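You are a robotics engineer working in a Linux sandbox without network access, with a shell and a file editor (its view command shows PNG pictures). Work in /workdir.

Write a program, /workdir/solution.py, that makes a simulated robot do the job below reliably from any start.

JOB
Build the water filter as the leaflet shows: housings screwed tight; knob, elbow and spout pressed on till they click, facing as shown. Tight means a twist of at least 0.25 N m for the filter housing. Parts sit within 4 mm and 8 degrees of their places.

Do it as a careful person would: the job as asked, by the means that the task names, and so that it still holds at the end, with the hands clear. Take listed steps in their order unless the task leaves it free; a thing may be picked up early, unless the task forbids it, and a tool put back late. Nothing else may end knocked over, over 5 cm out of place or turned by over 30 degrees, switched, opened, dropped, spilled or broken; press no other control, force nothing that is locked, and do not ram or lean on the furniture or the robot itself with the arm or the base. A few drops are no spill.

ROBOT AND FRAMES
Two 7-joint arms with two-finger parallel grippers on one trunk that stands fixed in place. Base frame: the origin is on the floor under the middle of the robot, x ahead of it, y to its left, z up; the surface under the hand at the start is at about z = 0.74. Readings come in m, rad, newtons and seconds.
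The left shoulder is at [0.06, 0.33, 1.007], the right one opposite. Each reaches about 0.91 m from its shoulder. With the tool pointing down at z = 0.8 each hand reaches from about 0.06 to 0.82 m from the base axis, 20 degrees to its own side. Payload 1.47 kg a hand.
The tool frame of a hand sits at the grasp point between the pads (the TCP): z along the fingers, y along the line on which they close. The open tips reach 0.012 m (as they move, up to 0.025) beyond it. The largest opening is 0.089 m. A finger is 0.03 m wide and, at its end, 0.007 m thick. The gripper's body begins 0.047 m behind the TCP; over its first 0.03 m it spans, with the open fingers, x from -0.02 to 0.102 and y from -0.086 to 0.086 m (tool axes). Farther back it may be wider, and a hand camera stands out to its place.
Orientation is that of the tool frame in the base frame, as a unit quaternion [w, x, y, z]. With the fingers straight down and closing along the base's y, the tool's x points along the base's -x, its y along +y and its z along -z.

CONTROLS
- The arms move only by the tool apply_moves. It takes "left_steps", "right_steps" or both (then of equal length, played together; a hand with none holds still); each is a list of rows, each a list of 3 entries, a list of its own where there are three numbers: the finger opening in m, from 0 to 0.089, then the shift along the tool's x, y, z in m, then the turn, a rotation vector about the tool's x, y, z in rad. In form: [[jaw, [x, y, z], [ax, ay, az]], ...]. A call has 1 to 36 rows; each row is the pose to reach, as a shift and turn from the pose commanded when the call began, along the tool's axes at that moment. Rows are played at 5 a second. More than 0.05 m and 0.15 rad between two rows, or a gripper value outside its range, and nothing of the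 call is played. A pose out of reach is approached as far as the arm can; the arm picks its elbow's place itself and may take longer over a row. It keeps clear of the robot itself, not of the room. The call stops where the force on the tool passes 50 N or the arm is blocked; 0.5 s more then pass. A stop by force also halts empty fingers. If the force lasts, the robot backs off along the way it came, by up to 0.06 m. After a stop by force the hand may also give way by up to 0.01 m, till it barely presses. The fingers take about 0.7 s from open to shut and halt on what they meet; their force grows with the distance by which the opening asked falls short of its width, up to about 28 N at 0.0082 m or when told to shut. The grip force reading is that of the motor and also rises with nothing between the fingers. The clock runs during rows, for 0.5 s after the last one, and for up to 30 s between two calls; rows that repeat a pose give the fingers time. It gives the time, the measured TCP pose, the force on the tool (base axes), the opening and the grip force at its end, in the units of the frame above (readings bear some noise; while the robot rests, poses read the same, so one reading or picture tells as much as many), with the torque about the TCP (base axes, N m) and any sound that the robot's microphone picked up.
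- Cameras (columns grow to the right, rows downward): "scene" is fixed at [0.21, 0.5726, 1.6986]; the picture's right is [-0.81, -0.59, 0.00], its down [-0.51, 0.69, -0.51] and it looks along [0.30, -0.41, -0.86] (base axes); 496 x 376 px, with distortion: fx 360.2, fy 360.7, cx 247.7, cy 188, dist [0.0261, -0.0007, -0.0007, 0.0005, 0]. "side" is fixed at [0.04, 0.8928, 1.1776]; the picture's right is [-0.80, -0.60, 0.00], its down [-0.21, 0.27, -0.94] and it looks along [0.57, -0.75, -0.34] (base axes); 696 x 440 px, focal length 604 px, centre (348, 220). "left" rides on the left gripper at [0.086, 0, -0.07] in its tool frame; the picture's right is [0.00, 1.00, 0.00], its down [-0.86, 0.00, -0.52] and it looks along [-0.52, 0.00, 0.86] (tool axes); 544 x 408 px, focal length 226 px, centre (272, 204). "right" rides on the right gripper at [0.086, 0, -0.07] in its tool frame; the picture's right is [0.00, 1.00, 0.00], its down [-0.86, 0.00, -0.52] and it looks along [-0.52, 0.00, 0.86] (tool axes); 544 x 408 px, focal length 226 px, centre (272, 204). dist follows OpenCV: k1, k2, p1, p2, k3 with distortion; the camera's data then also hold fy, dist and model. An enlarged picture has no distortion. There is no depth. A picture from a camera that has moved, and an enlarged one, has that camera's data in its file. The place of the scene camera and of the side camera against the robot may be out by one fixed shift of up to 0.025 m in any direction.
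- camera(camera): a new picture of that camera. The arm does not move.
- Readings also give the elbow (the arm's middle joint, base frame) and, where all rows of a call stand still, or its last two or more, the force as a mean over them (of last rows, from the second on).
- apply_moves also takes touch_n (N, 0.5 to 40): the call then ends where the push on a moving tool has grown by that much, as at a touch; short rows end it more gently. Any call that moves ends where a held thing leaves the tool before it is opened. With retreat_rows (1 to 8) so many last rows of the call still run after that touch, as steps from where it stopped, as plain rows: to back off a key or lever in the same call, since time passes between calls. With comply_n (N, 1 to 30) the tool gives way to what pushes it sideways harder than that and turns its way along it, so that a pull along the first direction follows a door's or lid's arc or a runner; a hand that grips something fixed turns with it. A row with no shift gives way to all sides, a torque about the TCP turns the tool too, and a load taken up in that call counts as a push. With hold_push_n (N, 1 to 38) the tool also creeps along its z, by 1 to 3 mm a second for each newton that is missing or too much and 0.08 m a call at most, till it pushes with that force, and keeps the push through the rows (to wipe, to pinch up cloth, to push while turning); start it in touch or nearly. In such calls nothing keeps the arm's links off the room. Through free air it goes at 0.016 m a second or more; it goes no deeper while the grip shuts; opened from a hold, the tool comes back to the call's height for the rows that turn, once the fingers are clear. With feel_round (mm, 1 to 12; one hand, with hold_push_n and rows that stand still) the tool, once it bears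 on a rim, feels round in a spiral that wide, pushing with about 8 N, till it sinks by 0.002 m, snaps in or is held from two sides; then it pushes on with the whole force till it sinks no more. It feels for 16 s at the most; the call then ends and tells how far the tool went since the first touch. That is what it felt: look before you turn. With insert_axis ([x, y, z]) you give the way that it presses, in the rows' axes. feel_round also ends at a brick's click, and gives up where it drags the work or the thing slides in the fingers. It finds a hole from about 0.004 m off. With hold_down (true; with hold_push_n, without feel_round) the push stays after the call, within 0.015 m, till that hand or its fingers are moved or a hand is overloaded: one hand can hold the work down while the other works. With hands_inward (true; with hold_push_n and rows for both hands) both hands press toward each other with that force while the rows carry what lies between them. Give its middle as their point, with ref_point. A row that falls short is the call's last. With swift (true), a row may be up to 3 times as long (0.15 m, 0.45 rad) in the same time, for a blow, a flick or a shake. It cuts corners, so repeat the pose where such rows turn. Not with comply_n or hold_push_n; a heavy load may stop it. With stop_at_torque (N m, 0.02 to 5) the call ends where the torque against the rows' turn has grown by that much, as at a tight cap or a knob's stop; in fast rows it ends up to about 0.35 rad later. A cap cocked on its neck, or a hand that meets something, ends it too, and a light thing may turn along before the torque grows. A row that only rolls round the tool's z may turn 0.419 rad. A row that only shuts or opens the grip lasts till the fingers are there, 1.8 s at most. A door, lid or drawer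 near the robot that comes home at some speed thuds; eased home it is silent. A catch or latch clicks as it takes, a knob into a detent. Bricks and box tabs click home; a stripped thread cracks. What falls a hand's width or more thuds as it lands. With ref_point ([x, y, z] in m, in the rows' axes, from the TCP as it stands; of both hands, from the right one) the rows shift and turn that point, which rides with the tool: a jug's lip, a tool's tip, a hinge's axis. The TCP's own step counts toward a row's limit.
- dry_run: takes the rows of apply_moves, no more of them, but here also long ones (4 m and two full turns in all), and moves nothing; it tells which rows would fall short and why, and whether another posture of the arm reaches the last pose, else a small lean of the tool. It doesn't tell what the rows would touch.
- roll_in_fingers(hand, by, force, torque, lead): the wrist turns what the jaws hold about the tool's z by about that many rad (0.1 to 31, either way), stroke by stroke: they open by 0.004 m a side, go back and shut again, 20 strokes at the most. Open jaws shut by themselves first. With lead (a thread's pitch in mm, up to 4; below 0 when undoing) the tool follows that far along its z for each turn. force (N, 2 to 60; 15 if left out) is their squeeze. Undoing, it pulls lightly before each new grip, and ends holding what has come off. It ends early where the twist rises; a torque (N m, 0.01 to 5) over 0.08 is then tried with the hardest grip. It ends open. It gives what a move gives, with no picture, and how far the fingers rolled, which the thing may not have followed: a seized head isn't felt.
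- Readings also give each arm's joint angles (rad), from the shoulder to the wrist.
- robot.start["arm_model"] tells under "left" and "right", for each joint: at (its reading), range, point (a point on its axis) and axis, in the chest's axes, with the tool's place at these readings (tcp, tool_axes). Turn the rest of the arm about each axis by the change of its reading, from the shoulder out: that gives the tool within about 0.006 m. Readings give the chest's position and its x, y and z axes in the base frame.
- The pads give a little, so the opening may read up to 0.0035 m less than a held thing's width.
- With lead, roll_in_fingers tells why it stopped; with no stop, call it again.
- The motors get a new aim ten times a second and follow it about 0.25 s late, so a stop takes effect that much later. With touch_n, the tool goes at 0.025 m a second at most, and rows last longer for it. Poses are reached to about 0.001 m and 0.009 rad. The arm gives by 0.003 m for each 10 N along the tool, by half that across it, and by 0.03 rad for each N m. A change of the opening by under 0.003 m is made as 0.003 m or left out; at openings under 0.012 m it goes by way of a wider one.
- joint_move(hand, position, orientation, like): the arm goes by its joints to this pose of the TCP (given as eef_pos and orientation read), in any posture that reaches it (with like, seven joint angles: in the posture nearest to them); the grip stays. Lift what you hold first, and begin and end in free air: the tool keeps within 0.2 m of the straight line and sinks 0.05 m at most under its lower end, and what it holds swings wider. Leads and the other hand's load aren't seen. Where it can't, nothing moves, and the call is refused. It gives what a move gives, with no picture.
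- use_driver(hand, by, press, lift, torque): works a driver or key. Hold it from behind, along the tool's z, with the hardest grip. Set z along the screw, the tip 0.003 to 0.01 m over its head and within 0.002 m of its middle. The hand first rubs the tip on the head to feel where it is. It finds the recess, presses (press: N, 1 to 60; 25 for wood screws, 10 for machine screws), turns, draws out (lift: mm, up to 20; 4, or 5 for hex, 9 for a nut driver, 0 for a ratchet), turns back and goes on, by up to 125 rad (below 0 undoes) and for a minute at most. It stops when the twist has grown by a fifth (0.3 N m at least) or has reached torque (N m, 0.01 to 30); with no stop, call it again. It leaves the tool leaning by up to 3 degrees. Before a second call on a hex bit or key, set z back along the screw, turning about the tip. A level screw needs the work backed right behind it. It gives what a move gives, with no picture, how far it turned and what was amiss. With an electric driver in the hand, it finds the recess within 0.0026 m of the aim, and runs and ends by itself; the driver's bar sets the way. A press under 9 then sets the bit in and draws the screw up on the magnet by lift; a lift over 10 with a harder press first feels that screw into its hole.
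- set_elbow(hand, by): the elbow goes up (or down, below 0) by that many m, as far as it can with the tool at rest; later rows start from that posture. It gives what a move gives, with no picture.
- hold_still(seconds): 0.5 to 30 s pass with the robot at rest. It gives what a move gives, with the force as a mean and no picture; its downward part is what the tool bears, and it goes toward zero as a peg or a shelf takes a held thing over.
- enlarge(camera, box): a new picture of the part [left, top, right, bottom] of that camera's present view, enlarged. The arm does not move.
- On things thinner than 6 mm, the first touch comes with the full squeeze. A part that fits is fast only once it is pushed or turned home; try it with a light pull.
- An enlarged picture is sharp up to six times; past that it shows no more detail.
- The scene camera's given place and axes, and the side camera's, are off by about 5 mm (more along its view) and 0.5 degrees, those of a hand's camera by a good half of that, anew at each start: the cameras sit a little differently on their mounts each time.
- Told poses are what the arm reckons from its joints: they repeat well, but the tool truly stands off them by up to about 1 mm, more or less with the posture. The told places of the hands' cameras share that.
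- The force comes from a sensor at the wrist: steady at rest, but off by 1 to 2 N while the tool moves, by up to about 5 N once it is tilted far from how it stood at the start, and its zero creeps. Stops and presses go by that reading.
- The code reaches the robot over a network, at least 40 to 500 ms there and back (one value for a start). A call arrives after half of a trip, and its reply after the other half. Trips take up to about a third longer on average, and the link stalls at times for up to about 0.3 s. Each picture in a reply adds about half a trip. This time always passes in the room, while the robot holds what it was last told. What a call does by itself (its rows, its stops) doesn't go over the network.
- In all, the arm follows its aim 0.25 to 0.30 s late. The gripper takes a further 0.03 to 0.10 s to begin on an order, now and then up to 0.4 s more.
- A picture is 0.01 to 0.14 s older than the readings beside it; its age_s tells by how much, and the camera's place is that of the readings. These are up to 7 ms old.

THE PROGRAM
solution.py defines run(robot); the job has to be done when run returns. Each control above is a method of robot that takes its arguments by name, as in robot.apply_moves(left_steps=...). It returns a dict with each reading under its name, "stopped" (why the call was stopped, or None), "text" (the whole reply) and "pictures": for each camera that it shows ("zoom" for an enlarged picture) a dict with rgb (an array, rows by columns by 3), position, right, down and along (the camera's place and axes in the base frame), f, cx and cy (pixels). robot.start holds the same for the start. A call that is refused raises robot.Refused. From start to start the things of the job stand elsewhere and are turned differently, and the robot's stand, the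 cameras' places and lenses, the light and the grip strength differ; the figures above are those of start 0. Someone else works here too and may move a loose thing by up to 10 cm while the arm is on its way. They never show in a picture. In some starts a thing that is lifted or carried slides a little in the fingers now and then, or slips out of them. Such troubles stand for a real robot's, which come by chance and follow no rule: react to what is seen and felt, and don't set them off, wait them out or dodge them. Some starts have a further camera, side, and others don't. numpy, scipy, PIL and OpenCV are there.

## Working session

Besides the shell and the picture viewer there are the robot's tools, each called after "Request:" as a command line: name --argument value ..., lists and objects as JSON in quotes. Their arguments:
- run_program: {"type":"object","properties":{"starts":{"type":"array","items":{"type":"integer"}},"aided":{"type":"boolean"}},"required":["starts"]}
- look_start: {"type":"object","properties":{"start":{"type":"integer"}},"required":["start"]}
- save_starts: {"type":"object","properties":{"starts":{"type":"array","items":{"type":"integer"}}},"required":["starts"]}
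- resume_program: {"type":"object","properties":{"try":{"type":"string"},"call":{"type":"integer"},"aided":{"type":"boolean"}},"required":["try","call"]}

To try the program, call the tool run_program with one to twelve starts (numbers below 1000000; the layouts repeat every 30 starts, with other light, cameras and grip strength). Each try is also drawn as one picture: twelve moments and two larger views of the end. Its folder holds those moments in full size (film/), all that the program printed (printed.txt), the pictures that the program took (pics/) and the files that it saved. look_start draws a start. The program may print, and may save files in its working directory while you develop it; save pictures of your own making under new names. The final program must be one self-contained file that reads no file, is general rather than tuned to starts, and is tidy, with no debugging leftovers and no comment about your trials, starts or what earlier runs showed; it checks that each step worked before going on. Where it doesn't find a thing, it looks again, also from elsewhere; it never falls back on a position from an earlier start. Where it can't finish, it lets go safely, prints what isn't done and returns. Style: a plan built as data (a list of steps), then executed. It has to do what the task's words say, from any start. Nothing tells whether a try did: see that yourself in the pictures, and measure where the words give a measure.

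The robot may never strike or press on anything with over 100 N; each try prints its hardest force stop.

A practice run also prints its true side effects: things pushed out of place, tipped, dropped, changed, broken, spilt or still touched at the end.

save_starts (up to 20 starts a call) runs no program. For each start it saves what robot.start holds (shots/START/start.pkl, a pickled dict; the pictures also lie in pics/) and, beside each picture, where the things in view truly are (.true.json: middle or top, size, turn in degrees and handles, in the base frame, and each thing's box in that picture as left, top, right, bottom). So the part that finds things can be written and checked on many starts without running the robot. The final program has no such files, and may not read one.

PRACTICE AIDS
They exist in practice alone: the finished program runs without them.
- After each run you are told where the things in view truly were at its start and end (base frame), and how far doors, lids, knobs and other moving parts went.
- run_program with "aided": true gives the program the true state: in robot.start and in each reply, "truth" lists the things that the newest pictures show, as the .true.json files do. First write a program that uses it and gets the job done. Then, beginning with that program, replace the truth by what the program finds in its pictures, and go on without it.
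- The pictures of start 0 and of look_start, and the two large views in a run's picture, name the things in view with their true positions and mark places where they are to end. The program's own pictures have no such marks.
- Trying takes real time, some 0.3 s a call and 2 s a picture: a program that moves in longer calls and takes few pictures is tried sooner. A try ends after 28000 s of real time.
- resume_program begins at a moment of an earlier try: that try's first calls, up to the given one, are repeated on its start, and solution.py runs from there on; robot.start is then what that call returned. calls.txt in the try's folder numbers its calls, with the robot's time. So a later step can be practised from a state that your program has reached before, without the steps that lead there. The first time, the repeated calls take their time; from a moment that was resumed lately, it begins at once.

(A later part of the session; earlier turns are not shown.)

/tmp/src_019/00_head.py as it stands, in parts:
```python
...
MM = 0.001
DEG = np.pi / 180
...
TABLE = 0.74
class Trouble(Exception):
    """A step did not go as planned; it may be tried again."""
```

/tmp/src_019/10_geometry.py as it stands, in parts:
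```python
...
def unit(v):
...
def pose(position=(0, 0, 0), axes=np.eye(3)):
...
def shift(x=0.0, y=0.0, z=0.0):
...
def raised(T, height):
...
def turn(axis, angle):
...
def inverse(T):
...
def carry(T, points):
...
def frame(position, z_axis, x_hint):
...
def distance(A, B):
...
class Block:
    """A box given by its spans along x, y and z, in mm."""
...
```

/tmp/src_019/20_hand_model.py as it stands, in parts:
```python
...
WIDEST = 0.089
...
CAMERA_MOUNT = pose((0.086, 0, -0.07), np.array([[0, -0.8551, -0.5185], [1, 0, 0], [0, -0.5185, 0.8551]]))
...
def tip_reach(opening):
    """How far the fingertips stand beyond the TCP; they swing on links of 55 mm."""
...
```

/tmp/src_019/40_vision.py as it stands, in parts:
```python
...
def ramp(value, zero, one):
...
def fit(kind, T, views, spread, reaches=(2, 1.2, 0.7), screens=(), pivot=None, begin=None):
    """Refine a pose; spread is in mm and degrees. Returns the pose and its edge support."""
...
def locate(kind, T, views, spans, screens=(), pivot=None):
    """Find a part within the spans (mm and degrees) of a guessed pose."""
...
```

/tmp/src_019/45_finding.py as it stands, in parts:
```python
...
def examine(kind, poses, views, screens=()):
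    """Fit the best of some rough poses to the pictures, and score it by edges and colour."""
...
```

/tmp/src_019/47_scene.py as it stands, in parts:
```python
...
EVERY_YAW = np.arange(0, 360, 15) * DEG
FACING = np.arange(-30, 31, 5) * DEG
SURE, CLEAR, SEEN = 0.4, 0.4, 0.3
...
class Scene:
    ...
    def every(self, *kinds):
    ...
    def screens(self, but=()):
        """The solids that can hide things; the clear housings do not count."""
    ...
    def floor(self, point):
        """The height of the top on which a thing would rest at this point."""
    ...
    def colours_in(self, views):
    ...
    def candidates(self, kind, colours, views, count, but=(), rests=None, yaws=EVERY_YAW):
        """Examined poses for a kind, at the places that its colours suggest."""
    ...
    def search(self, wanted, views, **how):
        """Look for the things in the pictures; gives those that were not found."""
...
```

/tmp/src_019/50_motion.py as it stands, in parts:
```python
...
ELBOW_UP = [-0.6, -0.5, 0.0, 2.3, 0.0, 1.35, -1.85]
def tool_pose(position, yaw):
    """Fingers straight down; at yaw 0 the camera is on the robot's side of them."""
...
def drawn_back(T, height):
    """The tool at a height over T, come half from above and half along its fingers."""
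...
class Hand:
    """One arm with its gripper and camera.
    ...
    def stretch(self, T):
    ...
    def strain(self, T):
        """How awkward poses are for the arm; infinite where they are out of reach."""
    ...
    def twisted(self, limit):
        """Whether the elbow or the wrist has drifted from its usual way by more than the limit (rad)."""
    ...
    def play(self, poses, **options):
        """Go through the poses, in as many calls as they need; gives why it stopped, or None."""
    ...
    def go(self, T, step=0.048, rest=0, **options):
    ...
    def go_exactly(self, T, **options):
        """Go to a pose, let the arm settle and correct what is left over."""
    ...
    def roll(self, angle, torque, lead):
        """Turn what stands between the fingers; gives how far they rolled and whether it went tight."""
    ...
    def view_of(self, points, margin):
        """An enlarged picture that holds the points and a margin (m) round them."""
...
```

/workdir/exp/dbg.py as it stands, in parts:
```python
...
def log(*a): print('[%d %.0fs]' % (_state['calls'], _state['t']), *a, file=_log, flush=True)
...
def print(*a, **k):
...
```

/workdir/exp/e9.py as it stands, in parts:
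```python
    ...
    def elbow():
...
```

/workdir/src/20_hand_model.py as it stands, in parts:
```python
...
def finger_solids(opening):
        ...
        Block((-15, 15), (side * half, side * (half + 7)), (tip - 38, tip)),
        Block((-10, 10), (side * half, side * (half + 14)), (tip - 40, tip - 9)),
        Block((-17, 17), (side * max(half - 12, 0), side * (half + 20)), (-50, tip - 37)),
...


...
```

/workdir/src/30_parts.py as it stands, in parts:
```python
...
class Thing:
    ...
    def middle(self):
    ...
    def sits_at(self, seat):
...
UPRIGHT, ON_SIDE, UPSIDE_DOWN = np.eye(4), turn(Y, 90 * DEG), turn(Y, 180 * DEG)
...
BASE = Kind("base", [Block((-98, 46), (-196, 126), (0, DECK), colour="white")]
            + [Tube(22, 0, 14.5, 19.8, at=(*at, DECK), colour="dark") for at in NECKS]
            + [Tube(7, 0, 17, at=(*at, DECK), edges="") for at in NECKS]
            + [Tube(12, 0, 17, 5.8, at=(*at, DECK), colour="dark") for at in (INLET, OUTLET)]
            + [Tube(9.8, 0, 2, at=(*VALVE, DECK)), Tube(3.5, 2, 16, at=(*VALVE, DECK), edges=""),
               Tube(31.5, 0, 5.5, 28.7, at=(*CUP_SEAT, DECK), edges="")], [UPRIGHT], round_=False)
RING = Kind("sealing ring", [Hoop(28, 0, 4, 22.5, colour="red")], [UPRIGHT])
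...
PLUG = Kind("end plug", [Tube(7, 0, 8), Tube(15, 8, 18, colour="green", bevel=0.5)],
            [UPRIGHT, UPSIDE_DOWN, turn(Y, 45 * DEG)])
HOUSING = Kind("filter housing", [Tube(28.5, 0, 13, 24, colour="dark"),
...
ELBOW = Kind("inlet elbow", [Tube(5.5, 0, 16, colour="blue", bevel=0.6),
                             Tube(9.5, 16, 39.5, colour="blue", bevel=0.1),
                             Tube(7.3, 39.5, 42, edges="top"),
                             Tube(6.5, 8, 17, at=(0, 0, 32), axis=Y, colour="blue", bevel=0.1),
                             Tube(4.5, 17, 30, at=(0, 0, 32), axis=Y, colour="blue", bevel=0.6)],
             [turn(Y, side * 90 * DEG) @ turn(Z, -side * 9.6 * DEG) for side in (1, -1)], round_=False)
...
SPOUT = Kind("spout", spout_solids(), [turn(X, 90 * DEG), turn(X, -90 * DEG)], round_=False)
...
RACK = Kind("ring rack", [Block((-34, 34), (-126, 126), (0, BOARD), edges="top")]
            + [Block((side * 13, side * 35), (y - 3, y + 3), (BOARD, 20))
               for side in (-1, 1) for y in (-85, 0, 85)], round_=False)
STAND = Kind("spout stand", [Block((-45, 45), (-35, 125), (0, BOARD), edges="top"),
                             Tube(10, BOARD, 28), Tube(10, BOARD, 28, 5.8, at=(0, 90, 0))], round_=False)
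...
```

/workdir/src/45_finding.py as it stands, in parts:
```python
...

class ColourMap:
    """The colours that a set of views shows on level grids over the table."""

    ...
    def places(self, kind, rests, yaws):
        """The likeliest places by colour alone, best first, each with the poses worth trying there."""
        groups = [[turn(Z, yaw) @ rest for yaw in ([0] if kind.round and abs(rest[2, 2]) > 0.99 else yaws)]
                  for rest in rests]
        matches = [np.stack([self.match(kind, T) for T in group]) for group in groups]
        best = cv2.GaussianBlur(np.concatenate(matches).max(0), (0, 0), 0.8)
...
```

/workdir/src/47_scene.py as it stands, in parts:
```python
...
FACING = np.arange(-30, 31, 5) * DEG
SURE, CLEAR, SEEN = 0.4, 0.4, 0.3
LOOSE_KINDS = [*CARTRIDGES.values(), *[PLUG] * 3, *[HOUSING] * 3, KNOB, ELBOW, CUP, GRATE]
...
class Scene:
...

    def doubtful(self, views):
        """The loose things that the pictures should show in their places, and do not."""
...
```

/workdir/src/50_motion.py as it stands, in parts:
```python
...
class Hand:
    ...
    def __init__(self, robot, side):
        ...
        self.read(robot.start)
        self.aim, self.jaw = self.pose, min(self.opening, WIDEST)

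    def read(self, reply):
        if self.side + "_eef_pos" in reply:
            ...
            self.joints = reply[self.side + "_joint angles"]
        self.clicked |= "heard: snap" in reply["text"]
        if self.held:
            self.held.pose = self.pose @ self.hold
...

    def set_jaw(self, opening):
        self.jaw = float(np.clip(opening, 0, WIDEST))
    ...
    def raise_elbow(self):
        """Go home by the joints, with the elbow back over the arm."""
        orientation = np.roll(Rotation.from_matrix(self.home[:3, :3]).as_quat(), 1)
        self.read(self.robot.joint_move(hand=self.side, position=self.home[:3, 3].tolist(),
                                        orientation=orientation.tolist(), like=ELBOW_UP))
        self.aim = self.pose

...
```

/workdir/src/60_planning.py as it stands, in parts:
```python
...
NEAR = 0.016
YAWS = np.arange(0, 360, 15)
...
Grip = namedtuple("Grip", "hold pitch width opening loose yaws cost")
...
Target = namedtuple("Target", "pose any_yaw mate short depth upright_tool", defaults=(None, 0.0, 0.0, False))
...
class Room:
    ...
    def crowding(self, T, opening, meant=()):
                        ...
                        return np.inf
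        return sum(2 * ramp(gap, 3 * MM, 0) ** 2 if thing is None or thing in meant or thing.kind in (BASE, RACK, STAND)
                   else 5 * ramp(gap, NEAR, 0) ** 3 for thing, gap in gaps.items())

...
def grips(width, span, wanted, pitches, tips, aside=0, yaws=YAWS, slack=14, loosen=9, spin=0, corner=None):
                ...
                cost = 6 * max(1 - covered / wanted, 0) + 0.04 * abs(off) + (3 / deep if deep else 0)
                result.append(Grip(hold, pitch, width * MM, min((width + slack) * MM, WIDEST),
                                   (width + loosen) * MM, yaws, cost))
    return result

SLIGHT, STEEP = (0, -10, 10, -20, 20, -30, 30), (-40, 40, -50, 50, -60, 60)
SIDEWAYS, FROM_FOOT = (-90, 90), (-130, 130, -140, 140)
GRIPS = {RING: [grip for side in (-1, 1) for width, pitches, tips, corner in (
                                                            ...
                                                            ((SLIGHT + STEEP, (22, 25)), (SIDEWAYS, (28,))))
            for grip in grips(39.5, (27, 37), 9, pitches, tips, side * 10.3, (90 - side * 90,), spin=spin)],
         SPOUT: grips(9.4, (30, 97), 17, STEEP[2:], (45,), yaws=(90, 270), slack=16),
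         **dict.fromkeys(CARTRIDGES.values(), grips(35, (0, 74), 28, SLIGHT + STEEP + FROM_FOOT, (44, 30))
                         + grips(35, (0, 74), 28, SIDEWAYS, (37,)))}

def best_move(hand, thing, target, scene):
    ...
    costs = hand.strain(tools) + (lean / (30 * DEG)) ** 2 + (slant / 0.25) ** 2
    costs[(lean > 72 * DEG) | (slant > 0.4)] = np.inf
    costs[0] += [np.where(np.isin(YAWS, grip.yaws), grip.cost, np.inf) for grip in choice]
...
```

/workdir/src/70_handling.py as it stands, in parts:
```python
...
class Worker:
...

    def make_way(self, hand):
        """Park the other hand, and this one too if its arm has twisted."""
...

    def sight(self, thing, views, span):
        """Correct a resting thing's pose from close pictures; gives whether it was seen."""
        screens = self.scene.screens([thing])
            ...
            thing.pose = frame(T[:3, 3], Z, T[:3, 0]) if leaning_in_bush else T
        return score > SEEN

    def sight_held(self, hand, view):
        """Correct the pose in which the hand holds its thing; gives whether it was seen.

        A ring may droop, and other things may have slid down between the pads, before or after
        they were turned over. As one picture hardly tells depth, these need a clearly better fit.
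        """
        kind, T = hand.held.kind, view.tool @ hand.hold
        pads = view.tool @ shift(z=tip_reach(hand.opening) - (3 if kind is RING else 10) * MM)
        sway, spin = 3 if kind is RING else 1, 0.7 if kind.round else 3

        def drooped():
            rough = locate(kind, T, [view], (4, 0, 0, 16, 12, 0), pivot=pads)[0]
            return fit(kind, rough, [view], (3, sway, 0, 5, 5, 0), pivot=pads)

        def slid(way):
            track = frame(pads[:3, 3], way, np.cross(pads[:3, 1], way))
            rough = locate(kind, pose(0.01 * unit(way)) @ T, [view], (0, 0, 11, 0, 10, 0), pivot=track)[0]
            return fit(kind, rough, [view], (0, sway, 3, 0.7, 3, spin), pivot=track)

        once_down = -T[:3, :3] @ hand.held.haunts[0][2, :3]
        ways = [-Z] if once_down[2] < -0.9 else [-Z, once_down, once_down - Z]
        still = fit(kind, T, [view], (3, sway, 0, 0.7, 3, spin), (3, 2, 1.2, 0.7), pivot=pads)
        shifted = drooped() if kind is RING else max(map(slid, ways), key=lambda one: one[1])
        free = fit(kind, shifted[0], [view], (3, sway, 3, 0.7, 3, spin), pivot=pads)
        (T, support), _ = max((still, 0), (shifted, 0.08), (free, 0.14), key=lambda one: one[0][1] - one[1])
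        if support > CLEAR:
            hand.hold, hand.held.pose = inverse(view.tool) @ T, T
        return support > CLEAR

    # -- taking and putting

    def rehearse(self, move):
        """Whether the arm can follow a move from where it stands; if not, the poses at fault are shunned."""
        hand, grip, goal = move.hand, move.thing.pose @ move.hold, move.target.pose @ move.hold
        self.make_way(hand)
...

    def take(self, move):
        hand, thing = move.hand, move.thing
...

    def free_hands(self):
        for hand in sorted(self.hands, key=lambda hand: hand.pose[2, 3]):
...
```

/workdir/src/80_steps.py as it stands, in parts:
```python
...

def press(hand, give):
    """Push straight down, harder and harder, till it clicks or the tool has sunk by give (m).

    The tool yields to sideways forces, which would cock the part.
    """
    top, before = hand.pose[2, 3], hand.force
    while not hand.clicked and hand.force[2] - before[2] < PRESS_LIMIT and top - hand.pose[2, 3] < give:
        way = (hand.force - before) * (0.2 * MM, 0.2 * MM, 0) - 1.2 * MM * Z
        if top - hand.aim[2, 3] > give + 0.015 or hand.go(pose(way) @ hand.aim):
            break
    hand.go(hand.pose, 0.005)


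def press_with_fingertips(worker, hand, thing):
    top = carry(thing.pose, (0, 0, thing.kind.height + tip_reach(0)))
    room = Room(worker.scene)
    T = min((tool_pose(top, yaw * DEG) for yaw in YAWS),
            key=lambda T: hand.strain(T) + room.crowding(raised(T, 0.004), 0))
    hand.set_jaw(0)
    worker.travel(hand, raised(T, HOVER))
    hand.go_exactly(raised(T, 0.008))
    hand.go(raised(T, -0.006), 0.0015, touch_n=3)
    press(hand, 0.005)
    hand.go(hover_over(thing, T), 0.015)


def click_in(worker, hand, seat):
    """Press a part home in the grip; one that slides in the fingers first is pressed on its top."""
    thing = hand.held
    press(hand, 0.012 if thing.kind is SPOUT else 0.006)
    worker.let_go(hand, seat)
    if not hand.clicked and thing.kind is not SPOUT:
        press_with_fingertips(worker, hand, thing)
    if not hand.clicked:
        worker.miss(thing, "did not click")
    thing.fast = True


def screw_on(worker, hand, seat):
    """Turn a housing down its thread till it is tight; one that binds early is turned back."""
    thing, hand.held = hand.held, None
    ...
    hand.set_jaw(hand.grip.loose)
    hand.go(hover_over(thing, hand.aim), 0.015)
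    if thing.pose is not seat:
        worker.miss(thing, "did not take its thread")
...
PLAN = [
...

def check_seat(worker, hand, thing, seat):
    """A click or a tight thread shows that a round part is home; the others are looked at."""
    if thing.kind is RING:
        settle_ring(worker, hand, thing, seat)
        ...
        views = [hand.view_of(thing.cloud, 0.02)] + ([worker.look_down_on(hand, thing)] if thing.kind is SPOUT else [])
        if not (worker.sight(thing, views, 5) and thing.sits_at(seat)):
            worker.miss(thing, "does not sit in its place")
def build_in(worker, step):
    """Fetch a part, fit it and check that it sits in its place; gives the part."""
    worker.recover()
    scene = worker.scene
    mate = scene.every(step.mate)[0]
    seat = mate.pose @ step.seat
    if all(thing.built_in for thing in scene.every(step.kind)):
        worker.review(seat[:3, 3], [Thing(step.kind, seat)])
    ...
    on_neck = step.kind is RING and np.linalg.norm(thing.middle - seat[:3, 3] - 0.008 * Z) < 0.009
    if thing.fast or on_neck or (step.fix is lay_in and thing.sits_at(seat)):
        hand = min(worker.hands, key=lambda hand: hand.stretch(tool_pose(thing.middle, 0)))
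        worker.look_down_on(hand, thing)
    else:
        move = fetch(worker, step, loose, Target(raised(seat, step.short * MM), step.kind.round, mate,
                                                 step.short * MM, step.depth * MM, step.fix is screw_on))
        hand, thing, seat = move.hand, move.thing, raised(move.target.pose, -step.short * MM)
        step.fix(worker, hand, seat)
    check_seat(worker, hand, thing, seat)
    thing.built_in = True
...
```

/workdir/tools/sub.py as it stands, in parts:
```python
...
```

```bash
cd /workdir; python3 - <<'EOF'
exec(open('tools/sub.py').read())
# hand model
sub('20','Block((-10, 10), (side * half, side * (half + 14)), (tip - 40, tip - 9)),','Block((-12, 12), (side * half, side * (half + 18)), (tip - 40, tip - 7)),')
# parts
sub('30','[UPRIGHT, UPSIDE_DOWN, turn(Y, 45 * DEG)])','[UPRIGHT, UPSIDE_DOWN, ON_SIDE, turn(Y, 45 * DEG)])')
# scene
sub('47','SURE, CLEAR, SEEN = 0.4, 0.4, 0.3','PLAIN, SURE, CLEAR, SEEN = 0.6, 0.4, 0.4, 0.3')
sub('47','''    def doubtful(self, views):''','''    def reconsider(self, thing, views, score):
        """Try every way that a thing could lie in its place; gives whether one beats the score clearly."""
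        place = shift(*thing.middle[:2], self.floor(thing.middle))
        poses = [place @ T for group in resting_poses(thing.kind, thing.kind.rests, EVERY_YAW) for T in group]
        find = examine(thing.kind, poses, views, self.screens([thing]))
        better = find.score > max(score + 0.15, SURE)
        if better:
            thing.pose = find.pose
        return better

    def move_base(self, T):
        """Note that the base stands at T, with all that is built in."""
        base = self.every(BASE)[0]
        push = T @ inverse(base.pose)
        for thing in self.things:
            if thing is base or thing.built_in:
                thing.pose = push @ thing.pose

    def doubtful(self, views):''')
sub('45','''        groups = [[turn(Z, yaw) @ rest for yaw in ([0] if kind.round and abs(rest[2, 2]) > 0.99 else yaws)]
                  for rest in rests]
''','''        groups = resting_poses(kind, rests, yaws)
''')
sub('45','class ColourMap:','''def resting_poses(kind, rests, yaws):
    """For each way of resting, the poses at the yaws that look different."""
    return [[turn(Z, yaw) @ rest for yaw in ([0] if kind.round and abs(rest[2, 2]) > 0.99 else yaws)] for rest in rests]


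class ColourMap:''')
# motion
sub('50','''        self.clicked |= "heard: snap" in reply["text"]
''','''        self.clicked = (self.clicked or "heard: snap" in reply["text"]) and "heard: pop" not in reply["text"]
''')
sub('50','''        self.aim, self.jaw = self.pose, min(self.opening, WIDEST)

    def read''','''        self.aim, self.jaw, self.free_force = self.pose, min(self.opening, WIDEST), self.force

    def read''')
sub('50','''    def set_jaw(self, opening):''','''    def push(self):
        """The force on the tool, beyond what it bore in free air."""
        return self.force - self.free_force

    def give_way(self, down=0.0):
        """Yield a little to the sideways force, while going down (m)."""
        return self.go(pose(self.push() * (0.2 * MM, 0.2 * MM, 0) - down * Z) @ self.aim)

    def set_jaw(self, opening):''')
sub('50','''        """Go home by the joints, with the elbow back over the arm."""
        orientation = np.roll(Rotation.from_matrix(self.home[:3, :3]).as_quat(), 1)
        self.read(self.robot.joint_move(hand=self.side, position=self.home[:3, 3].tolist(),
                                        orientation=orientation.tolist(), like=ELBOW_UP))
''','''        """Go home by the joints, with the elbow back over the arm; if that is refused, just lift the elbow."""
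        orientation = np.roll(Rotation.from_matrix(self.home[:3, :3]).as_quat(), 1)
        try:
            self.read(self.robot.joint_move(hand=self.side, position=self.home[:3, 3].tolist(),
                                            orientation=orientation.tolist(), like=ELBOW_UP))
        except self.robot.Refused:
            self.read(self.robot.set_elbow(hand=self.side, by=0.3))
''')
# planning
sub('60','''        return sum(2 * ramp(gap, 3 * MM, 0) ** 2 if thing is None or thing in meant or thing.kind in (BASE, RACK, STAND)
                   else 5 * ramp(gap, NEAR, 0) ** 3 for thing, gap in gaps.items())''','''        return sum(2 * ramp(gap, 3 * MM, 0) ** 2 if thing is None or thing in meant or thing.kind is RACK
                   else 4 * ramp(gap, 6 * MM, 0) ** 2 if thing.kind in (BASE, STAND)
                   else 5 * ramp(gap, NEAR, 0) ** 3 for thing, gap in gaps.items())''')
sub('60','''                result.append(Grip(hold, pitch, width * MM, min((width + slack) * MM, WIDEST),
                                   (width + loosen) * MM, yaws, cost))
''','''                result += [Grip(hold, pitch, width * MM, min((width + room) * MM, WIDEST), (width + loosen) * MM,
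                                yaws, cost + extra) for room, extra in ((slack, 0), (7, 1.5))]
''')
sub('60','SIDEWAYS, FROM_FOOT = (-90, 90), (-130, 130, -140, 140)','SIDEWAYS, FROM_FOOT = (-90, 90), (-120, 120, -130, 130, -140, 140, -150, 150)')
sub('60','''spin=spin)],
''','''spin=spin)]
         + [grip for spin in (-9.6, 0, 9.6)
            for grip in grips(19, (16, 25), 8, SIDEWAYS, (9,), yaws=(0, 180), spin=spin, slack=12)],
''')
sub('60','(slant > 0.4)','(slant > 0.52)')
sub('60','''SPOUT: grips(9.4, (30, 97), 17, STEEP[2:], (45,), yaws=(90, 270), slack=16),''','''SPOUT: grips(9.4, (30, 97), 17, STEEP[2:], (45,), yaws=(90, 270), slack=16)
         + [grip._replace(cost=grip.cost + 3) for grip in grips(9.4, (30, 97), 17, SLIGHT[-2:] + STEEP, (45, 65), slack=16)],''')
EOF
cat tools/plantest.py; ls exp/*.pkl
```

```text
exec(open('/workdir/tools/lib.py').read())
for n in map(int,sys.argv[1:]):
    S,hands=load_scene(n); print('== start',n)
    for r in S.every(RING): r.pose=frame(r.pose[:3,3],Z,S.every(RACK)[0].pose[:3,0])
    for step in PLAN:
        t0=time.time()
        if not S.every(step.mate) or not [t for t in S.every(step.kind) if not t.built_in]: print('  missing',step.words); continue
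        mate=S.every(step.mate)[0]
        target = Target(raised(mate.pose @ step.seat, step.short * MM), step.kind.round, mate, step.short*MM, step.depth * MM, upright_tool=step.fix is screw_on)
        route=min((find_route(hands,t,target,S) for t in S.every(step.kind) if not t.built_in),key=route_cost)
        if len(route)!=1 or route[0].cost>5 or time.time()-t0>3: print('  %s %.0fs: '%(step.words[:14]+step.words[-11:],time.time()-t0),' ; '.join(map(describe,route)) or 'NONE')
        t=route[0].thing if route else [t for t in S.every(step.kind) if not t.built_in][0]
        t.pose=mate.pose@step.seat; t.built_in=True
exp/calib.pkl
exp/scenes0.pkl
exp/scenes6.pkl
```

```bash
cd /workdir; python3 - <<'EOF'
exec(open('tools/sub.py').read())
sub('70','''    def sight(self, thing, views, span):
        """Correct a resting thing's pose from close pictures; gives whether it was seen."""''','''    def sight_base(self):
        """See whether the base has been pushed; if it is not in its place at all, look for everything again."""
        base = self.scene.every(BASE)[0]
        hand = min(self.hands, key=lambda hand: distance(hand.pose, base.pose))
        view = self.look_down_on(hand, base)
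        T, support = locate(BASE, base.pose, [view], (7, 7, 0, 0, 0, 2), self.scene.screens([base]))
        if support < SEEN:
            views = [view for hand in self.hands for view in self.overview(hand, SURVEY)]
            finds = self.scene.candidates(BASE, self.scene.colours_in(views), views, 5, self.scene.things,
                                          [shift(z=TABLE)], FACING)
            best = max(finds, key=lambda find: find.score)
            if best.score > 0.7 * SEEN and distance(best.pose, base.pose) > 7 * MM:
                self.scene.move_base(best.pose)
                self.review(base.middle)
        elif np.abs(carry(T, BASE.cloud) - base.cloud).max() > 1.5 * MM:
            self.scene.move_base(T)

    def sight(self, thing, views, span):
        """Correct a resting thing's pose from close pictures; gives how well it was seen."""''')
sub('70','''else T
        return score > SEEN
''','''else T
        return score
''')
between('70','    def sight_held','    # -- taking and putting','''    def sight_held(self, hand, view):
        """Correct the pose in which the hand holds its thing; gives whether it was seen.

        A ring may droop, and other things may have slid down between the pads, before or after
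        they were turned over. As one picture hardly tells depth, these need a clearly better fit.
        """
        kind, T = hand.held.kind, view.tool @ hand.hold
        pads = view.tool @ shift(z=tip_reach(hand.opening) - (3 if kind is RING else 10) * MM)
        sway, spin = 3 if kind is RING else 1, 0.7 if kind.round else 3

        def drooped():
            rough = locate(kind, T, [view], (4, 0, 0, 16, 12, 0), pivot=pads)[0]
            return fit(kind, rough, [view], (3, sway, 0, 5, 5, 0), pivot=pads)

        def slid(way, swing=10):
            track = frame(pads[:3, 3], way, np.cross(pads[:3, 1], way))
            rough = locate(kind, pose(0.01 * unit(way)) @ T, [view], (0, 0, 11, 0, swing, 0), pivot=track)[0]
            return fit(kind, rough, [view], (0, sway, 3, 0.7, 0.3 * swing, spin), pivot=track)

        once_down = -T[:3, :3] @ hand.held.haunts[0][2, :3]
        ways = [-Z] if once_down[2] < -0.9 else [-Z, once_down, once_down - Z]
        shifted = drooped() if kind is RING else max(map(slid, ways), key=lambda one: one[1])
        free = fit(kind, shifted[0], [view], (3, sway, 3, 0.7, 3, spin), pivot=pads)
        if kind is SPOUT:
            fits = [(slid(-Z, 0), 0), (free, 0.25)]
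        else:
            still = fit(kind, T, [view], (3, sway, 0, 0.7, 3, spin), (3, 2, 1.2, 0.7), pivot=pads)
            fits = [(still, 0), (shifted, 0.08), (free, 0.14)]
        (T, support), _ = max(fits, key=lambda one: one[0][1] - one[1])
        if support > CLEAR:
            hand.hold, hand.held.pose = inverse(view.tool) @ T, T
        return support > CLEAR

''')
between('70','    def take(self','    def free_hands','''    def shun(self, grip):
        for hand in self.hands:
            hand.shunned.append(grip)

    def take(self, move):
        hand, thing = move.hand, move.thing
        thing.haunts = [thing.pose, raised(move.target.pose, -move.target.short)]
        views = [self.look_down_on(hand, thing)] if thing.kind is SPOUT else []
        self.travel(hand, hover_over(thing, thing.pose @ move.hold), move.grip.opening)
        hand.play([hand.aim])
        views.append(hand.view_of(thing.cloud, 0.02))
        score = self.sight(thing, views, 6)
        if score < PLAIN and self.scene.reconsider(thing, views, score):
            raise Trouble(f"the {thing.kind.name} lies another way than it seemed")
        if score < SEEN:
            thing.mirages.append(thing.middle)
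            self.miss(thing, "is not where it was")
        grip = thing.pose @ move.hold
        hand.go(hover_over(thing, grip))
        if hand.go(drawn_back(grip, 4 * MM), 0.02, touch_n=6):
            self.shun(grip)
            self.miss(thing, "was in the fingers' way")
        hand.go_exactly(grip, touch_n=6)
        if thing.kind is RING and thing.pose[2, 3] < self.scene.floor(thing.middle) + 2 * MM:
            hand.go(raised(grip, -3 * MM), 0.001, touch_n=3)
        hand.free_force = hand.force
        hand.set_jaw(0)
        least, most = (3 * MM, 12 * MM) if thing.kind is RING else move.grip.width + np.array([-3.5, 2]) * MM
        if not least < hand.opening < most:
            hand.set_jaw(move.grip.opening)
            self.shun(grip)
            self.miss(thing, "did not come between the fingers")
        hand.hold = inverse(hand.pose) @ thing.pose
        hand.hold[1, 3] = inverse(move.hold)[1, 3]
        hand.held, hand.grip, thing.haunts[0] = thing, move.grip, thing.pose
        self.lift(hand)

    def lift(self, hand):
        """Lift what has been gripped; if it sticks, or its stand comes up too, put it back."""
        thing, grip = hand.held, hand.aim
        stuck = hand.go(raised(grip, 0.035), 0.005, rest=3 * (thing.kind is SPOUT), touch_n=10)
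        self.check_hold(hand)
        if stuck or (thing.kind is SPOUT and -hand.push()[2] > 2 * SPOUT_WEIGHT):
            hand.go(grip, 0.003, touch_n=4 + 10 * bool(stuck))
            self.let_go(hand)
            self.miss(thing, "does not come free")
        thing.fast = False

    def line_up(self, hand, target):
        """Hover over the target and look at it and at the held thing; gives the target's pose as seen."""
        thing, mate = hand.held, target.mate
        self.travel(hand, raised(target.pose @ inverse(hand.hold), target.depth + HOVER))
        hand.play([hand.aim])
        self.check_hold(hand)
        points = np.vstack([thing.cloud, carry(target.pose, thing.kind.cloud)])
        view = hand.view_of(points[points[:, 2] < hand.pose[2, 3] + 0.02], 0.02)
        if not self.sight_held(hand, view):
            raise Trouble(f"the {thing.kind.name} has turned in the fingers")
        if mate is None or mate.kind is BASE:
            return target.pose
        T, support = locate(mate.kind, mate.pose, [view], (3, 3, 0, 0, 0, 0), self.scene.screens([mate]))
        if support < SEEN:
            self.miss(mate, "is not in its place")
        return pose(0.6 * (T - mate.pose)[:3, 3]) @ target.pose

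    def lower(self, hand, T, depth):
        """Lower the held thing till it bears; gives whether it is in its place.

        If it bears on a rim, it gets a gentle push, and then the hand feels round for the way in.
        """
        def on_rim():
            self.check_hold(hand)
            return touched and depth and hand.pose[2, 3] - T[2, 3] > min(depth / 2, 5 * MM)

        hand.go_exactly(raised(T, depth + HOVER))
        hand.clicked, hand.free_force = False, hand.force
        touched = (hand.go(raised(T, depth + 5 * MM), 0.005, rest=3, touch_n=4)
                   or hand.go(raised(T, -10 * MM), 0.0015, touch_n=3))
        if on_rim():
            hand.go(raised(T, -10 * MM), 0.001, touch_n=7)
        if on_rim():
            hand.play([hand.aim] * 2, hold_push_n=8, feel_round=4, insert_axis=(-hand.aim[2, :3]).tolist())
        for _ in range(4):
            if np.linalg.norm(hand.push()[:2]) > 3:
                hand.give_way()
        self.check_hold(hand)
        return touched and hand.pose[2, 3] - T[2, 3] < max(depth - 3 * MM, 4 * MM if depth else 12 * MM)

    def settle_in(self, hand, aimed, depth):
        """Lower the held thing to the pose that aimed() gives; gives whether it went in.

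        Further tries go a little along the line of sight, where the camera errs most.
        """
        for along in (0, 3.5 * MM, -3.5 * MM):
            T = aimed() @ inverse(hand.hold)
            sight = unit(T[:3, :3] @ CAMERA_MOUNT[:3, 3] * (1, 1, 0))
            if self.lower(hand, pose(along * sight) @ T, depth):
                return True
            hand.go(raised(hand.aim, depth + HOVER), 0.006)
        return False

    def put(self, hand, target):
        """Bring the held thing to rest at the target, still in the fingers."""
        if not self.settle_in(hand, lambda: self.line_up(hand, target), target.depth):
            raise Trouble(f"the {hand.held.kind.name} does not go in")

    def withdraw(self, hand, thing):
        """Take the hand away from a thing, slowly while the fingers are beside it."""
        clear = drawn_back(hand.aim, 0.035)
        hand.play(hand.between(hand.aim, clear, 0.005) + hand.between(clear, hover_over(thing, hand.aim), 0.015))

    def let_go(self, hand, lands=None):
        thing, hand.held = hand.held, None
        hand.set_jaw(hand.grip.loose)
        thing.pose = thing.pose if lands is None else lands
        self.withdraw(hand, thing)

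    def put_back(self, hand):
        """Set the held thing down where it was taken from; it is let go only once it bears on something."""
        thing, place = hand.held, hand.held.haunts[0]
        depth = 16 * MM if not thing.kind.round and place[2, 2] > 0.99 else 0
        if hand.twisted(1.2):
            self.park(hand)
        self.travel(hand, raised(place @ inverse(hand.hold), depth + HOVER))
        if not (depth and self.settle_in(hand, lambda: place, depth)
                or hand.go(raised(place @ inverse(hand.hold), -0.05), 0.002, touch_n=3)):
            raise Trouble(f"the {thing.kind.name} cannot be set down")
        self.check_hold(hand)
        self.let_go(hand)
        self.lost.append(thing)

''')
between('80','def press(hand','def screw_on','''def press(hand, give):
    """Push straight down, harder and harder, till it clicks or the tool has sunk by give (m).

    The tool yields to sideways forces, which would cock the part.
    """
    top = hand.pose[2, 3]
    while not hand.clicked and hand.push()[2] < PRESS_LIMIT and top - hand.pose[2, 3] < give:
        if top - hand.aim[2, 3] > give + 0.015 or hand.give_way(1.2 * MM):
            break
    hand.go(hand.pose, 0.005)
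    return hand.clicked


def press_with_fingertips(worker, thing):
    """Press on a part's top; gives whether it clicked."""
    top = carry(thing.pose, (0, 0, thing.kind.height + tip_reach(0)))
    room = Room(worker.scene)
    hand, T = min(product(worker.hands, (tool_pose(top, yaw * DEG) for yaw in YAWS)),
                  key=lambda way: way[0].strain(way[1]) + room.crowding(raised(way[1], 0.004), 0))
    hand.set_jaw(0)
    worker.travel(hand, raised(T, HOVER))
    hand.go_exactly(raised(T, 0.008))
    hand.clicked, hand.free_force = False, hand.force
    hand.go(raised(T, -0.006), 0.0015, touch_n=3)
    press(hand, 0.005)
    worker.withdraw(hand, thing)
    return hand.clicked


def click_in(worker, hand, seat):
    """Press a part home in the grip; one that slides in the fingers first is pressed on its top.

    The spout, which has no such top, stays in the fingers unless it clicks.
    """
    thing = hand.held
    if not press(hand, 0.008 if thing.kind is SPOUT else 0.006) and thing.kind is SPOUT:
        raise Trouble("the spout did not click")
    worker.let_go(hand, seat)
    if not hand.clicked:
        check_seat(worker, hand, thing, seat)
        if thing.kind is SPOUT or not press_with_fingertips(worker, thing):
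            worker.miss(thing, "did not click")
    thing.fast = True


''')
sub('80','''    hand.go(hover_over(thing, hand.aim), 0.015)
    if thing.pose is not seat:''','''    worker.withdraw(hand, thing)
    if thing.pose is not seat:''')
sub('80','if not (worker.sight(thing, views, 5) and thing.sits_at(seat)):','if worker.sight(thing, views, 5) < SEEN or not thing.sits_at(seat):')
sub('80','''    worker.recover()
    scene = worker.scene
''','''    worker.recover()
    if step.mate is BASE:
        worker.sight_base()
    scene = worker.scene
''')
sub('80','if thing.fast or on_neck or (step.fix is lay_in and thing.sits_at(seat)):','if on_neck or (thing.sits_at(seat) and (thing.fast or step.fix is lay_in)):')
EOF
grep -n "def click_in" -A22 src/80_steps.py | head -5; grep -h "did not come between" -B6 runs/019_start16/log.txt | tr -s ' ' | cut -c1-170; grep -h "^\[.*w[0-9.]* F" runs/019_start1[0-9]/log.txt >/dev/null; python3 - <<'EOF'
import re,glob,collections
W=collections.defaultdict(list)
for f in glob.glob('/workdir/runs/019_start*/log.txt'):
    L=open(f).read().split('\n')
    for i,l in enumerate(L):
        m=re.search(r'TAKE \[.*?\] (.*?) [lr] c.* w(\d+) p',l)
        if m:
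            ws=[float(re.search(r' w([\d.]+) F',x)[1]) for x in L[i+1:i+22] if re.search(r' w([\d.]+) F',x)]
            for a,b in zip(ws[1:],ws[2:]):
                if b<a-3 : W[m[1][-9:],m[2]].append(b); break
for k,v in sorted(W.items()): print(k,min(v),sorted(v)[len(v)//2],max(v),len(v))
EOF
```

```text
95:def click_in(worker, hand, seat):
96-    """Press a part home in the grip; one that slides in the fingers first is pressed on its top.
97-
98-    The spout, which has no such top, stays in the fingers unless it clicks.
99-    """
[207 408s] . l [0.7666 0.456 0.8417] w43.7 F [0.4 0. 0.3] J3 -0.5 J7 -0.1 
[208 411s] . l [0.7716 0.4574 0.7759] w43.7 F [0.2 0.2 0.2] J3 -0.5 J7 -0.2 
[209 413s] . l [0.7719 0.4573 0.7725] w43.7 F [0.1 0.3 0.1] J3 -0.5 J7 -0.2 
[210 415s] . l [0.7732 0.4569 0.7736] w43.7 F [ 0. 0.2 -0.1] J3 -0.5 J7 -0.2 
[211 416s] . l [0.7731 0.4571 0.7729] w0.0 F [0.1 0.1 0. ] J3 -0.5 J7 -0.2 
[212 417s] . l [0.7731 0.4572 0.7729] w43.7 F [0.1 0.1 0. ] J3 -0.5 J7 -0.2 
[212 417s] PRINT plug into the black cart: the end plug did not come between the fingers
('cartridge', '35') 33.9 34.4 34.9 40
('drip cup', '55') 55.7 56.1 56.2 4
('end plug', '30') 0.0 29.6 30.1 37
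('let elbow', '19') 18.7 18.8 18.8 2
('let elbow', '40') 39.0 39.7 54.0 19
('ling ring', '10') 9.6 10.4 10.6 28
('ling ring', '6') 4.4 4.8 6.0 10
('r housing', '52') 50.2 52.0 66.0 59
('rip grate', '55') 55.0 55.8 56.0 4
('spout', '9') 25.0 25.3 25.5 4
('tap knob', '28') 27.3 27.6 28.1 8
```

```bash
cd /workdir; python3 - <<'EOF'
exec(open('tools/sub.py').read())
sub('70','''            best = max(finds, key=lambda find: find.score)
''','''            best = max(finds + [examine(BASE, [base.pose], views)], key=lambda find: find.score)
''')
sub('70','''        hand = min(self.hands, key=lambda hand: distance(hand.pose, base.pose))
        view = self.look_down_on(hand, base)
''','''        view = self.look_down_on(self.hand_at(base), base)
''')
sub('70','''    def make_way(self, hand):''','''    def hand_at(self, thing):
        return min(self.hands, key=lambda hand: distance(hand.pose, thing.pose))

    def make_way(self, hand):''')
sub('80','''        check_seat(worker, hand, thing, seat)
        if thing.kind is SPOUT or''','''        check_seat(worker, thing, seat)
        if thing.kind is SPOUT or''')
sub('80','''def check_seat(worker, hand, thing, seat):
    """A click or a tight thread shows that a round part is home; the others are looked at."""
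''','''def check_seat(worker, thing, seat):
    """A click or a tight thread shows that a round part is home; the others are looked at."""
    hand = worker.hand_at(thing)
''')
sub('80','''        hand = min(worker.hands, key=lambda hand: hand.stretch(tool_pose(thing.middle, 0)))
        worker.look_down_on(hand, thing)
''','''        worker.look_down_on(worker.hand_at(thing), thing)
''')
sub('80','''        hand, thing, seat = move.hand, move.thing, raised(move.target.pose, -step.short * MM)
        step.fix(worker, hand, seat)
    check_seat(worker, hand, thing, seat)''','''        thing, seat = move.thing, raised(move.target.pose, -step.short * MM)
        step.fix(worker, move.hand, seat)
    check_seat(worker, thing, seat)''')
EOF
cat > tools/plantest.py <<'EOF'
# plantest.py run:start ...  plans the whole job on the surveyed scene
exec(open('/workdir/tools/lib.py').read())
import re
def first_scene(run,n):
    hands={s:Hand(FakeRobot(n),s) for s in ('left','right')}
    k=int(re.search(r'locate v(\d+)',open(f'/workdir/runs/{run}_start{n}/log.txt').read())[1])
    v=load_view(f'/workdir/runs/{run}_start{n}/v{k:03d}.pkl',hands); S=restore(v,hands)
    if int(run)<20:
        for t in S.every(SPOUT): t.pose=t.pose@shift(z=3*MM)
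    return S,list(hands.values())
def target_of(S,step):
    mate=S.every(step.mate)[0]
    return Target(raised(mate.pose @ step.seat, step.short * MM), step.kind.round, mate, step.short*MM, step.depth * MM, step.fix is screw_on)
if __name__=='__main__':
  for a in sys.argv[1:]:
    run,n=a.split(':'); S,hands=first_scene(run,int(n)); t00=time.time(); moves=0; out=[]
    for step in PLAN:
        t0=time.time(); loose=[t for t in S.every(step.kind) if not t.built_in]
        if not loose: out.append('missing '+step.words); continue
        target=target_of(S,step)
        route=min((find_route(hands,t,target,S) for t in loose),key=route_cost); moves+=len(route)
        if not route or len(route)>2 or max(m.cost for m in route)>9 or time.time()-t0>12: out.append('%s %.0fs: '%(step.words[:8]+step.words[-11:-5],time.time()-t0)+(' ; '.join(map(describe,route)) or 'NONE'))
        t=route[0].thing if route else loose[0]
        t.pose=target.mate.pose@step.seat; t.built_in=True
    print('==',a,moves,'moves %.0fs'%(time.time()-t00),*out,sep='\n   ' if out else ' ',flush=True)
EOF
(timeout 560 python3 tools/plantest.py 017:{0..9} > /tmp/p1.txt 2>&1 &) ; timeout 560 python3 tools/plantest.py 019:{10..19} 019:30 019:34 > /tmp/p2.txt 2>&1; cat /tmp/p1.txt /tmp/p2.txt
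```

```text
==
   017:0
   20
   moves 7s
   housing  right 0s: r c10.7 w52 p-60>yaw89 lean59 z1.0 [ 0.39 -0.09] ; r c0.5 w52 p0>yaw105 lean0 z1.0 [ 0.59 -0.  ]
== 017:1 21 moves 7s
==
   017:2
   21
   moves 21s
   housing  right 3s: r c12.8 w52 p60>yaw-165 lean59 z1.0 [0.42 0.  ] ; l c0.5 w52 p0>yaw44 lean0 z1.0 [0.64 0.1 ]
==
   017:3
   22
   moves 35s
   housing middle 4s: r c13.5 w52 p60>yaw-135 lean59 z1.0 [0.39 0.11] ; l c0.4 w52 p0>yaw44 lean0 z1.0 [0.59 0.09]
   housing  right 2s: r c14.7 w52 p60>yaw135 lean59 z1.0 [ 0.42 -0.21] ; r c0.6 w52 p0>yaw104 lean0 z1.0 [0.59 0.  ]
   elbow pro the  22s: r c1.4 w40 p90>yaw-49 lean0 z0.0 [ 0.42 -0.02] ; l c5.3 w40 p-40>yaw-84 lean39 z1.0 [0.52 0.19] ; l c2.7 w19 p30>yaw89 lean29 z1.0 [0.52 0.19]
==
   017:4
   21
   moves 11s
   housing  right 0s: r c10.1 w52 p-50>yaw-75 lean49 z1.0 [ 0.4  -0.22] ; r c0.5 w52 p0>yaw105 lean0 z1.0 [ 0.59 -0.05]
==
   017:5
   23
   moves 49s
   housing  right 5s: r c1.0 w52 p-90>yaw130 lean1 z-0.0 [ 0.42 -0.13] ; l c5.3 w52 p-30>yaw-149 lean29 z1.0 [ 0.39 -0.09] ; r c0.5 w52 p0>yaw105 lean0 z1.0 [0.59 0.05]
   elbow pro the  30s: r c0.9 w40 p90>yaw-49 lean0 z0.0 [ 0.42 -0.11] ; l c5.5 w40 p-40>yaw-84 lean39 z1.0 [0.52 0.23] ; l c2.7 w19 p30>yaw90 lean29 z1.0 [0.52 0.23]
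==
   017:6
   22
   moves 21s
   housing  right 9s: r c0.5 w52 p90>yaw-50 lean1 z-0.0 [ 0.42 -0.13] ; l c5.3 w52 p-30>yaw-149 lean29 z1.0 [ 0.39 -0.09] ; r c0.4 w52 p0>yaw89 lean0 z1.0 [ 0.59 -0.1 ]
==
   017:7
   22
   moves 37s
   housing  right 2s: r c12.8 w52 p60>yaw-90 lean59 z1.0 [ 0.39 -0.09] ; r c0.5 w52 p0>yaw104 lean0 z1.0 [ 0.59 -0.  ]
   elbow pro the  25s: r c1.1 w40 p90>yaw-49 lean0 z0.0 [ 0.42 -0.02] ; l c5.3 w40 p-40>yaw-84 lean39 z1.0 [0.52 0.18] ; l c2.7 w19 p30>yaw89 lean29 z1.0 [0.52 0.18]
==
   019:10
   22
   moves 30s
   elbow pro the  21s: r c2.0 w40 p-90>yaw-130 lean0 z0.0 [0.44 0.01] ; r c5.0 w40 p-50>yaw5 lean50 z1.0 [0.52 0.08] ; r c1.3 w40 p10>yaw-9 lean9 z1.0 [0.52 0.08]
== 019:11 20 moves 7s
==
   019:12
   22
   moves 21s
   housing  right 0s: r c9.7 w52 p-60>yaw89 lean59 z1.0 [ 0.39 -0.09] ; r c0.4 w52 p0>yaw89 lean0 z1.0 [ 0.59 -0.1 ]
   elbow pro the  15s: r c2.2 w40 p90>yaw0 lean0 z0.0 [ 0.44 -0.01] ; r c5.1 w40 p-50>yaw5 lean50 z1.0 [0.52 0.09] ; r c1.3 w40 p10>yaw-9 lean9 z1.0 [0.52 0.09]
== 019:13 21 moves 10s
==
   019:14
   22
   moves 51s
   housing middle 1s: r c13.0 w52 p60>yaw-165 lean59 z1.0 [0.39 0.02] ; l c0.5 w52 p0>yaw59 lean0 z1.0 [0.59 0.19]
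   housing  right 0s: r c15.3 w52 p-60>yaw14 lean59 z1.0 [0.39 0.02] ; l c0.5 w52 p0>yaw44 lean0 z1.0 [0.59 0.1 ]
   elbow pro the  42s: r c0.9 w40 p-90>yaw130 lean0 z0.0 [ 0.42 -0.11] ; l c5.6 w40 p-40>yaw-84 lean40 z1.0 [0.52 0.29] ; l c2.7 w19 p30>yaw89 lean29 z1.0 [0.52 0.29]
==
   019:15
   19
   moves 24s
   housing  right 1s: r c14.6 w52 p60>yaw165 lean59 z1.0 [ 0.42 -0.09] ; l c0.6 w52 p0>yaw45 lean0 z1.0 [0.64 0.1 ]
   elbow pro the  18s: NONE
== 019:16 21 moves 9s
== 019:17 20 moves 7s
==
   019:18
   22
   moves 21s
   housing  right 4s: r c1.2 w52 p90>yaw-50 lean1 z-0.0 [ 0.43 -0.2 ] ; l c5.3 w52 p-30>yaw-149 lean29 z1.0 [ 0.4  -0.16] ; r c0.5 w52 p0>yaw104 lean0 z1.0 [ 0.59 -0.  ]
==
   019:19
   19
   moves 10s
   elbow pro the  3s: NONE
Traceback (most recent call last):
  File "/workdir/tools/plantest.py", line 20, in <module>
    target=target_of(S,step)
  File "/workdir/tools/plantest.py", line 12, in target_of
    mate=S.every(step.mate)[0]
         ~~~~~~~~~~~~~~~~~~^^^
IndexError: list index out of range
```

```bash
cd /workdir; grep -h "TAKE.*housing" runs/019_start1[2458]/log.txt | cut -c1-150 | grep -v "p0 " | head -20; grep -h "SCENE" runs/019_start30/log.txt | cut -c1-1200; grep -h "claim" runs/019_start30/log.txt | head -8 | cut -c1-900; cat > /tmp/t.py <<'EOF'
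__name__='x'; exec(open('/workdir/tools/plantest.py').read()); exec(open('/workdir/tools/why.py').read().split('import re')[1])
for n in (15,19):
    S,H=first_scene('019',n)
    for step in PLAN[:13]:
        t=[t for t in S.every(step.kind) if not t.built_in][0]; t.pose=S.every(step.mate)[0].pose@step.seat; t.built_in=True
    e=S.every(ELBOW)[0]; print(n,e.middle,e.pose[:3,2],e.pose[:3,1],[(t.kind.name,t.middle.round(3)) for t in S.things if np.linalg.norm(t.middle-e.middle)<0.17]); picks(S,H,e)
EOF
python3 /tmp/t.py
```

```text
[253 511s] TAKE [0.388 0.076 0.767] filter housing r c5.9 g0.0 w52 p-30 [yaw-76 lean61>yaw119 lean29] to [0.385 0.195 0.74 ]
[301 698s] TAKE [ 0.536 -0.102  0.767] filter housing r c10.9 g2.4 w52 p60 [yaw169 lean34>yaw-165 lean59] to [0.385 0.015 0.74 ]
[252 451s] TAKE [ 0.414 -0.179  0.767] filter housing r c6.3 g1.1 w52 p-40 [yaw-73 lean51>yaw105 lean39] to [0.43 0.12 0.74]
[298 632s] TAKE [ 0.402 -0.026  0.767] filter housing r c6.4 g1.1 w52 p-40 [yaw-38 lean51>yaw105 lean39] to [0.415 0.09  0.74 ]
[347 816s] TAKE [ 0.542 -0.167  0.767] filter housing r c1.9 g0.3 w52 p90 [yaw-172 lean15>yaw-50 lean1] to [ 0.446 -0.038  0.769]
[291 574s] TAKE [ 0.336 -0.055  0.767] filter housing l c5.9 g0.0 w52 p-30 [yaw111 lean61>yaw-149 lean29] to [0.385 0.09  0.74 ]
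[304 612s] TAKE [ 0.448 -0.213  0.767] filter housing r c8.3 g2.4 w52 p60 [yaw179 lean31>yaw-105 lean59] to [0.34 0.06 0.74]
[352 794s] TAKE [ 0.254 -0.062  0.767] filter housing r c9.1 g2.4 w52 p60 [yaw-57 lean31>yaw-75 lean59] to [0.31 0.03 0.74]
[401 978s] TAKE [ 0.728 -0.375  0.767] filter housing r c1.2 g0.3 w52 p90 [yaw-153 lean1>yaw-50 lean1] to [ 0.431 -0.203  0.769]
[420 1013s] TAKE [ 0.4   -0.165  0.767] filter housing l c5.3 g0.0 w52 p-30 [yaw130 lean61>yaw-149 lean29] to [ 0.4   -0.165  0.74 ]
[67 133s] SCENE [('base', [0.564, 0.05, 0.764]), ('sealing ', [0.705, -0.059, 0.762]), ('sealing ', [0.711, 0.026, 0.762]), ('sealing ', [0.717, 0.111, 0.762]), ('leaflet', [0.88, -0.045, 0.87]), ('spout', [0.592, -0.27, 0.831]), ('ring rac', [0.711, 0.026, 0.75]), ('spout st', [0.623, -0.222, 0.752]), ('end plug', [0.43, 0.315, 0.749]), ('end plug', [0.752, 0.373, 0.749]), ('black ca', [0.639, 0.266, 0.777]), ('blue car', [0.561, 0.389, 0.777]), ('end plug', [0.43, 0.17, 0.749]), ('tap knob', [0.766, -0.244, 0.75]), ('inlet el', [0.45, -0.351, 0.748]), ('filter h', [0.33, -0.185, 0.767]), ('filter h', [0.351, -0.035, 0.767]), ('drip cup', [0.832, 0.45, 0.75]), ('filter h', [0.526, -0.185, 0.789]), ('drip gra', [0.6, 0.533, 0.747]), ('other th', [0.739, -0.687, 0.788]), ('other th', [0.856, 0.202, 0.866]), ('other th', [0.818, -0.624, 0.788]), ('other th', [0.88, -0.604, 0.764]), ('other th', [0.949, -0.451, 0.818]), ('other th', [0.96, -0.52, 0.794])]
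[24 34s] claim base 0.44 [0.566 0.046 0.764] z1.0 LEFT []
[50 83s] claim sealing r 0.94 [ 0.705 -0.059  0.762] z1.0 | sealing r 0.89 [0.711 0.026 0.762] z1.0 | sealing r 0.84 [0.717 0.111 0.762] z1.0 LEFT []
[50 83s] claim leaflet 0.58 [ 0.88  -0.045  0.87 ] z1.0 | leaflet 0.56 [ 0.88  -0.045  0.87 ] z1.0 | leaflet 0.48 [0.874 0.019 0.87 ] z1.0 | leaflet 0.34 [0.872 0.084 0.87 ] z1.0 LEFT []
[50 83s] claim spout 0.50 [ 0.592 -0.27   0.831] z1.0 LEFT []
[50 83s] claim end plug 0.83 [0.43  0.315 0.749] z1.0 | end plug 0.83 [0.752 0.373 0.749] z1.0 | black car 0.80 [0.639 0.266 0.777] z1.0 | blue cart 0.78 [0.561 0.389 0.777] z1.0 | end plug 0.77 [0.43  0.17  0.749] z1.0 | tap knob 0.76 [ 0.766 -0.244  0.75 ] z1.0 | inlet elb 0.73 [ 0.45  -0.351  0.748] z0.0 | drip grat 0.68 [0.835 0.449 0.747] z1.0 | drip grat 0.64 [0.6   0.533 0.747] z1.0 | filter ho 0.63 [ 0.33  -0.185  0.767] z-0.0 | filter ho 0.59 [ 0.351 -0.035  0.767] z-0.0 | drip cup 0.56 [0.832 0.45  0.75 ] z1.0 | filter ho 0.54 [ 0.526 -0.185  0.789] z1.0 | tap knob 0.41 [0.818 0.446 0.75 ] z1.0 | filter ho 0.39 [ 0.527 -0.187  0.789] z1.0 | white car 0.37 [0.787 0.199 0.757] z0.0 | tap knob 0.37 [0.636 0.268 0.75 ] z1.0 | white car 0.36 [0.836 0.216 0.757] z0.0 | end plug 0.33 [ 0.988 -0.531  0.749] z1.0 | white car 0.33 [0.906 0.219 0.757] z0.0 | tap knob 0.32 [0.598 0.004 0.7
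[58 112s] claim white car 0.31 [0.81  0.215 0.757] z0.0 | white car 0.28 [0.81  0.215 0.757] z0.0 | white car 0.25 [0.835 0.218 0.757] z0.0 LEFT ['white cartridge']
[67 133s] claim white car 0.31 [0.81  0.215 0.757] z0.0 | white car 0.28 [0.81  0.215 0.757] z0.0 | white car 0.25 [0.835 0.218 0.757] z0.0 LEFT ['white cartridge']
[170 338s] claim white car 0.26 [0.522 0.178 0.789] z0.0 LEFT ['white cartridge']
15 [ 0.6395 -0.1264  0.7476] [-0.1209  0.9927  0.    ] [-0.9788 -0.1192 -0.1668] [('spout', array([ 0.677, -0.185,  0.832])), ('spout stand', array([ 0.709, -0.141,  0.754])), ('inlet elbow', array([ 0.639, -0.126,  0.748]))]
  poses 816 reachable 684
  blocked {'table': 280, 'base': 144, 'spout stand': 64, 'filter housing': 120, 'spout': 76} good 0 []
19 [ 0.706  -0.4074  0.7479] [ 0.9407 -0.3391  0.    ] [-0.3344 -0.9276 -0.1668] [('spout', array([ 0.656, -0.334,  0.832])), ('spout stand', array([ 0.698, -0.296,  0.754])), ('inlet elbow', array([ 0.706, -0.407,  0.748]))]
  poses 816 reachable 36
  blocked {'spout stand': 16, 'table': 14, 'spout': 6} good 0 []
```

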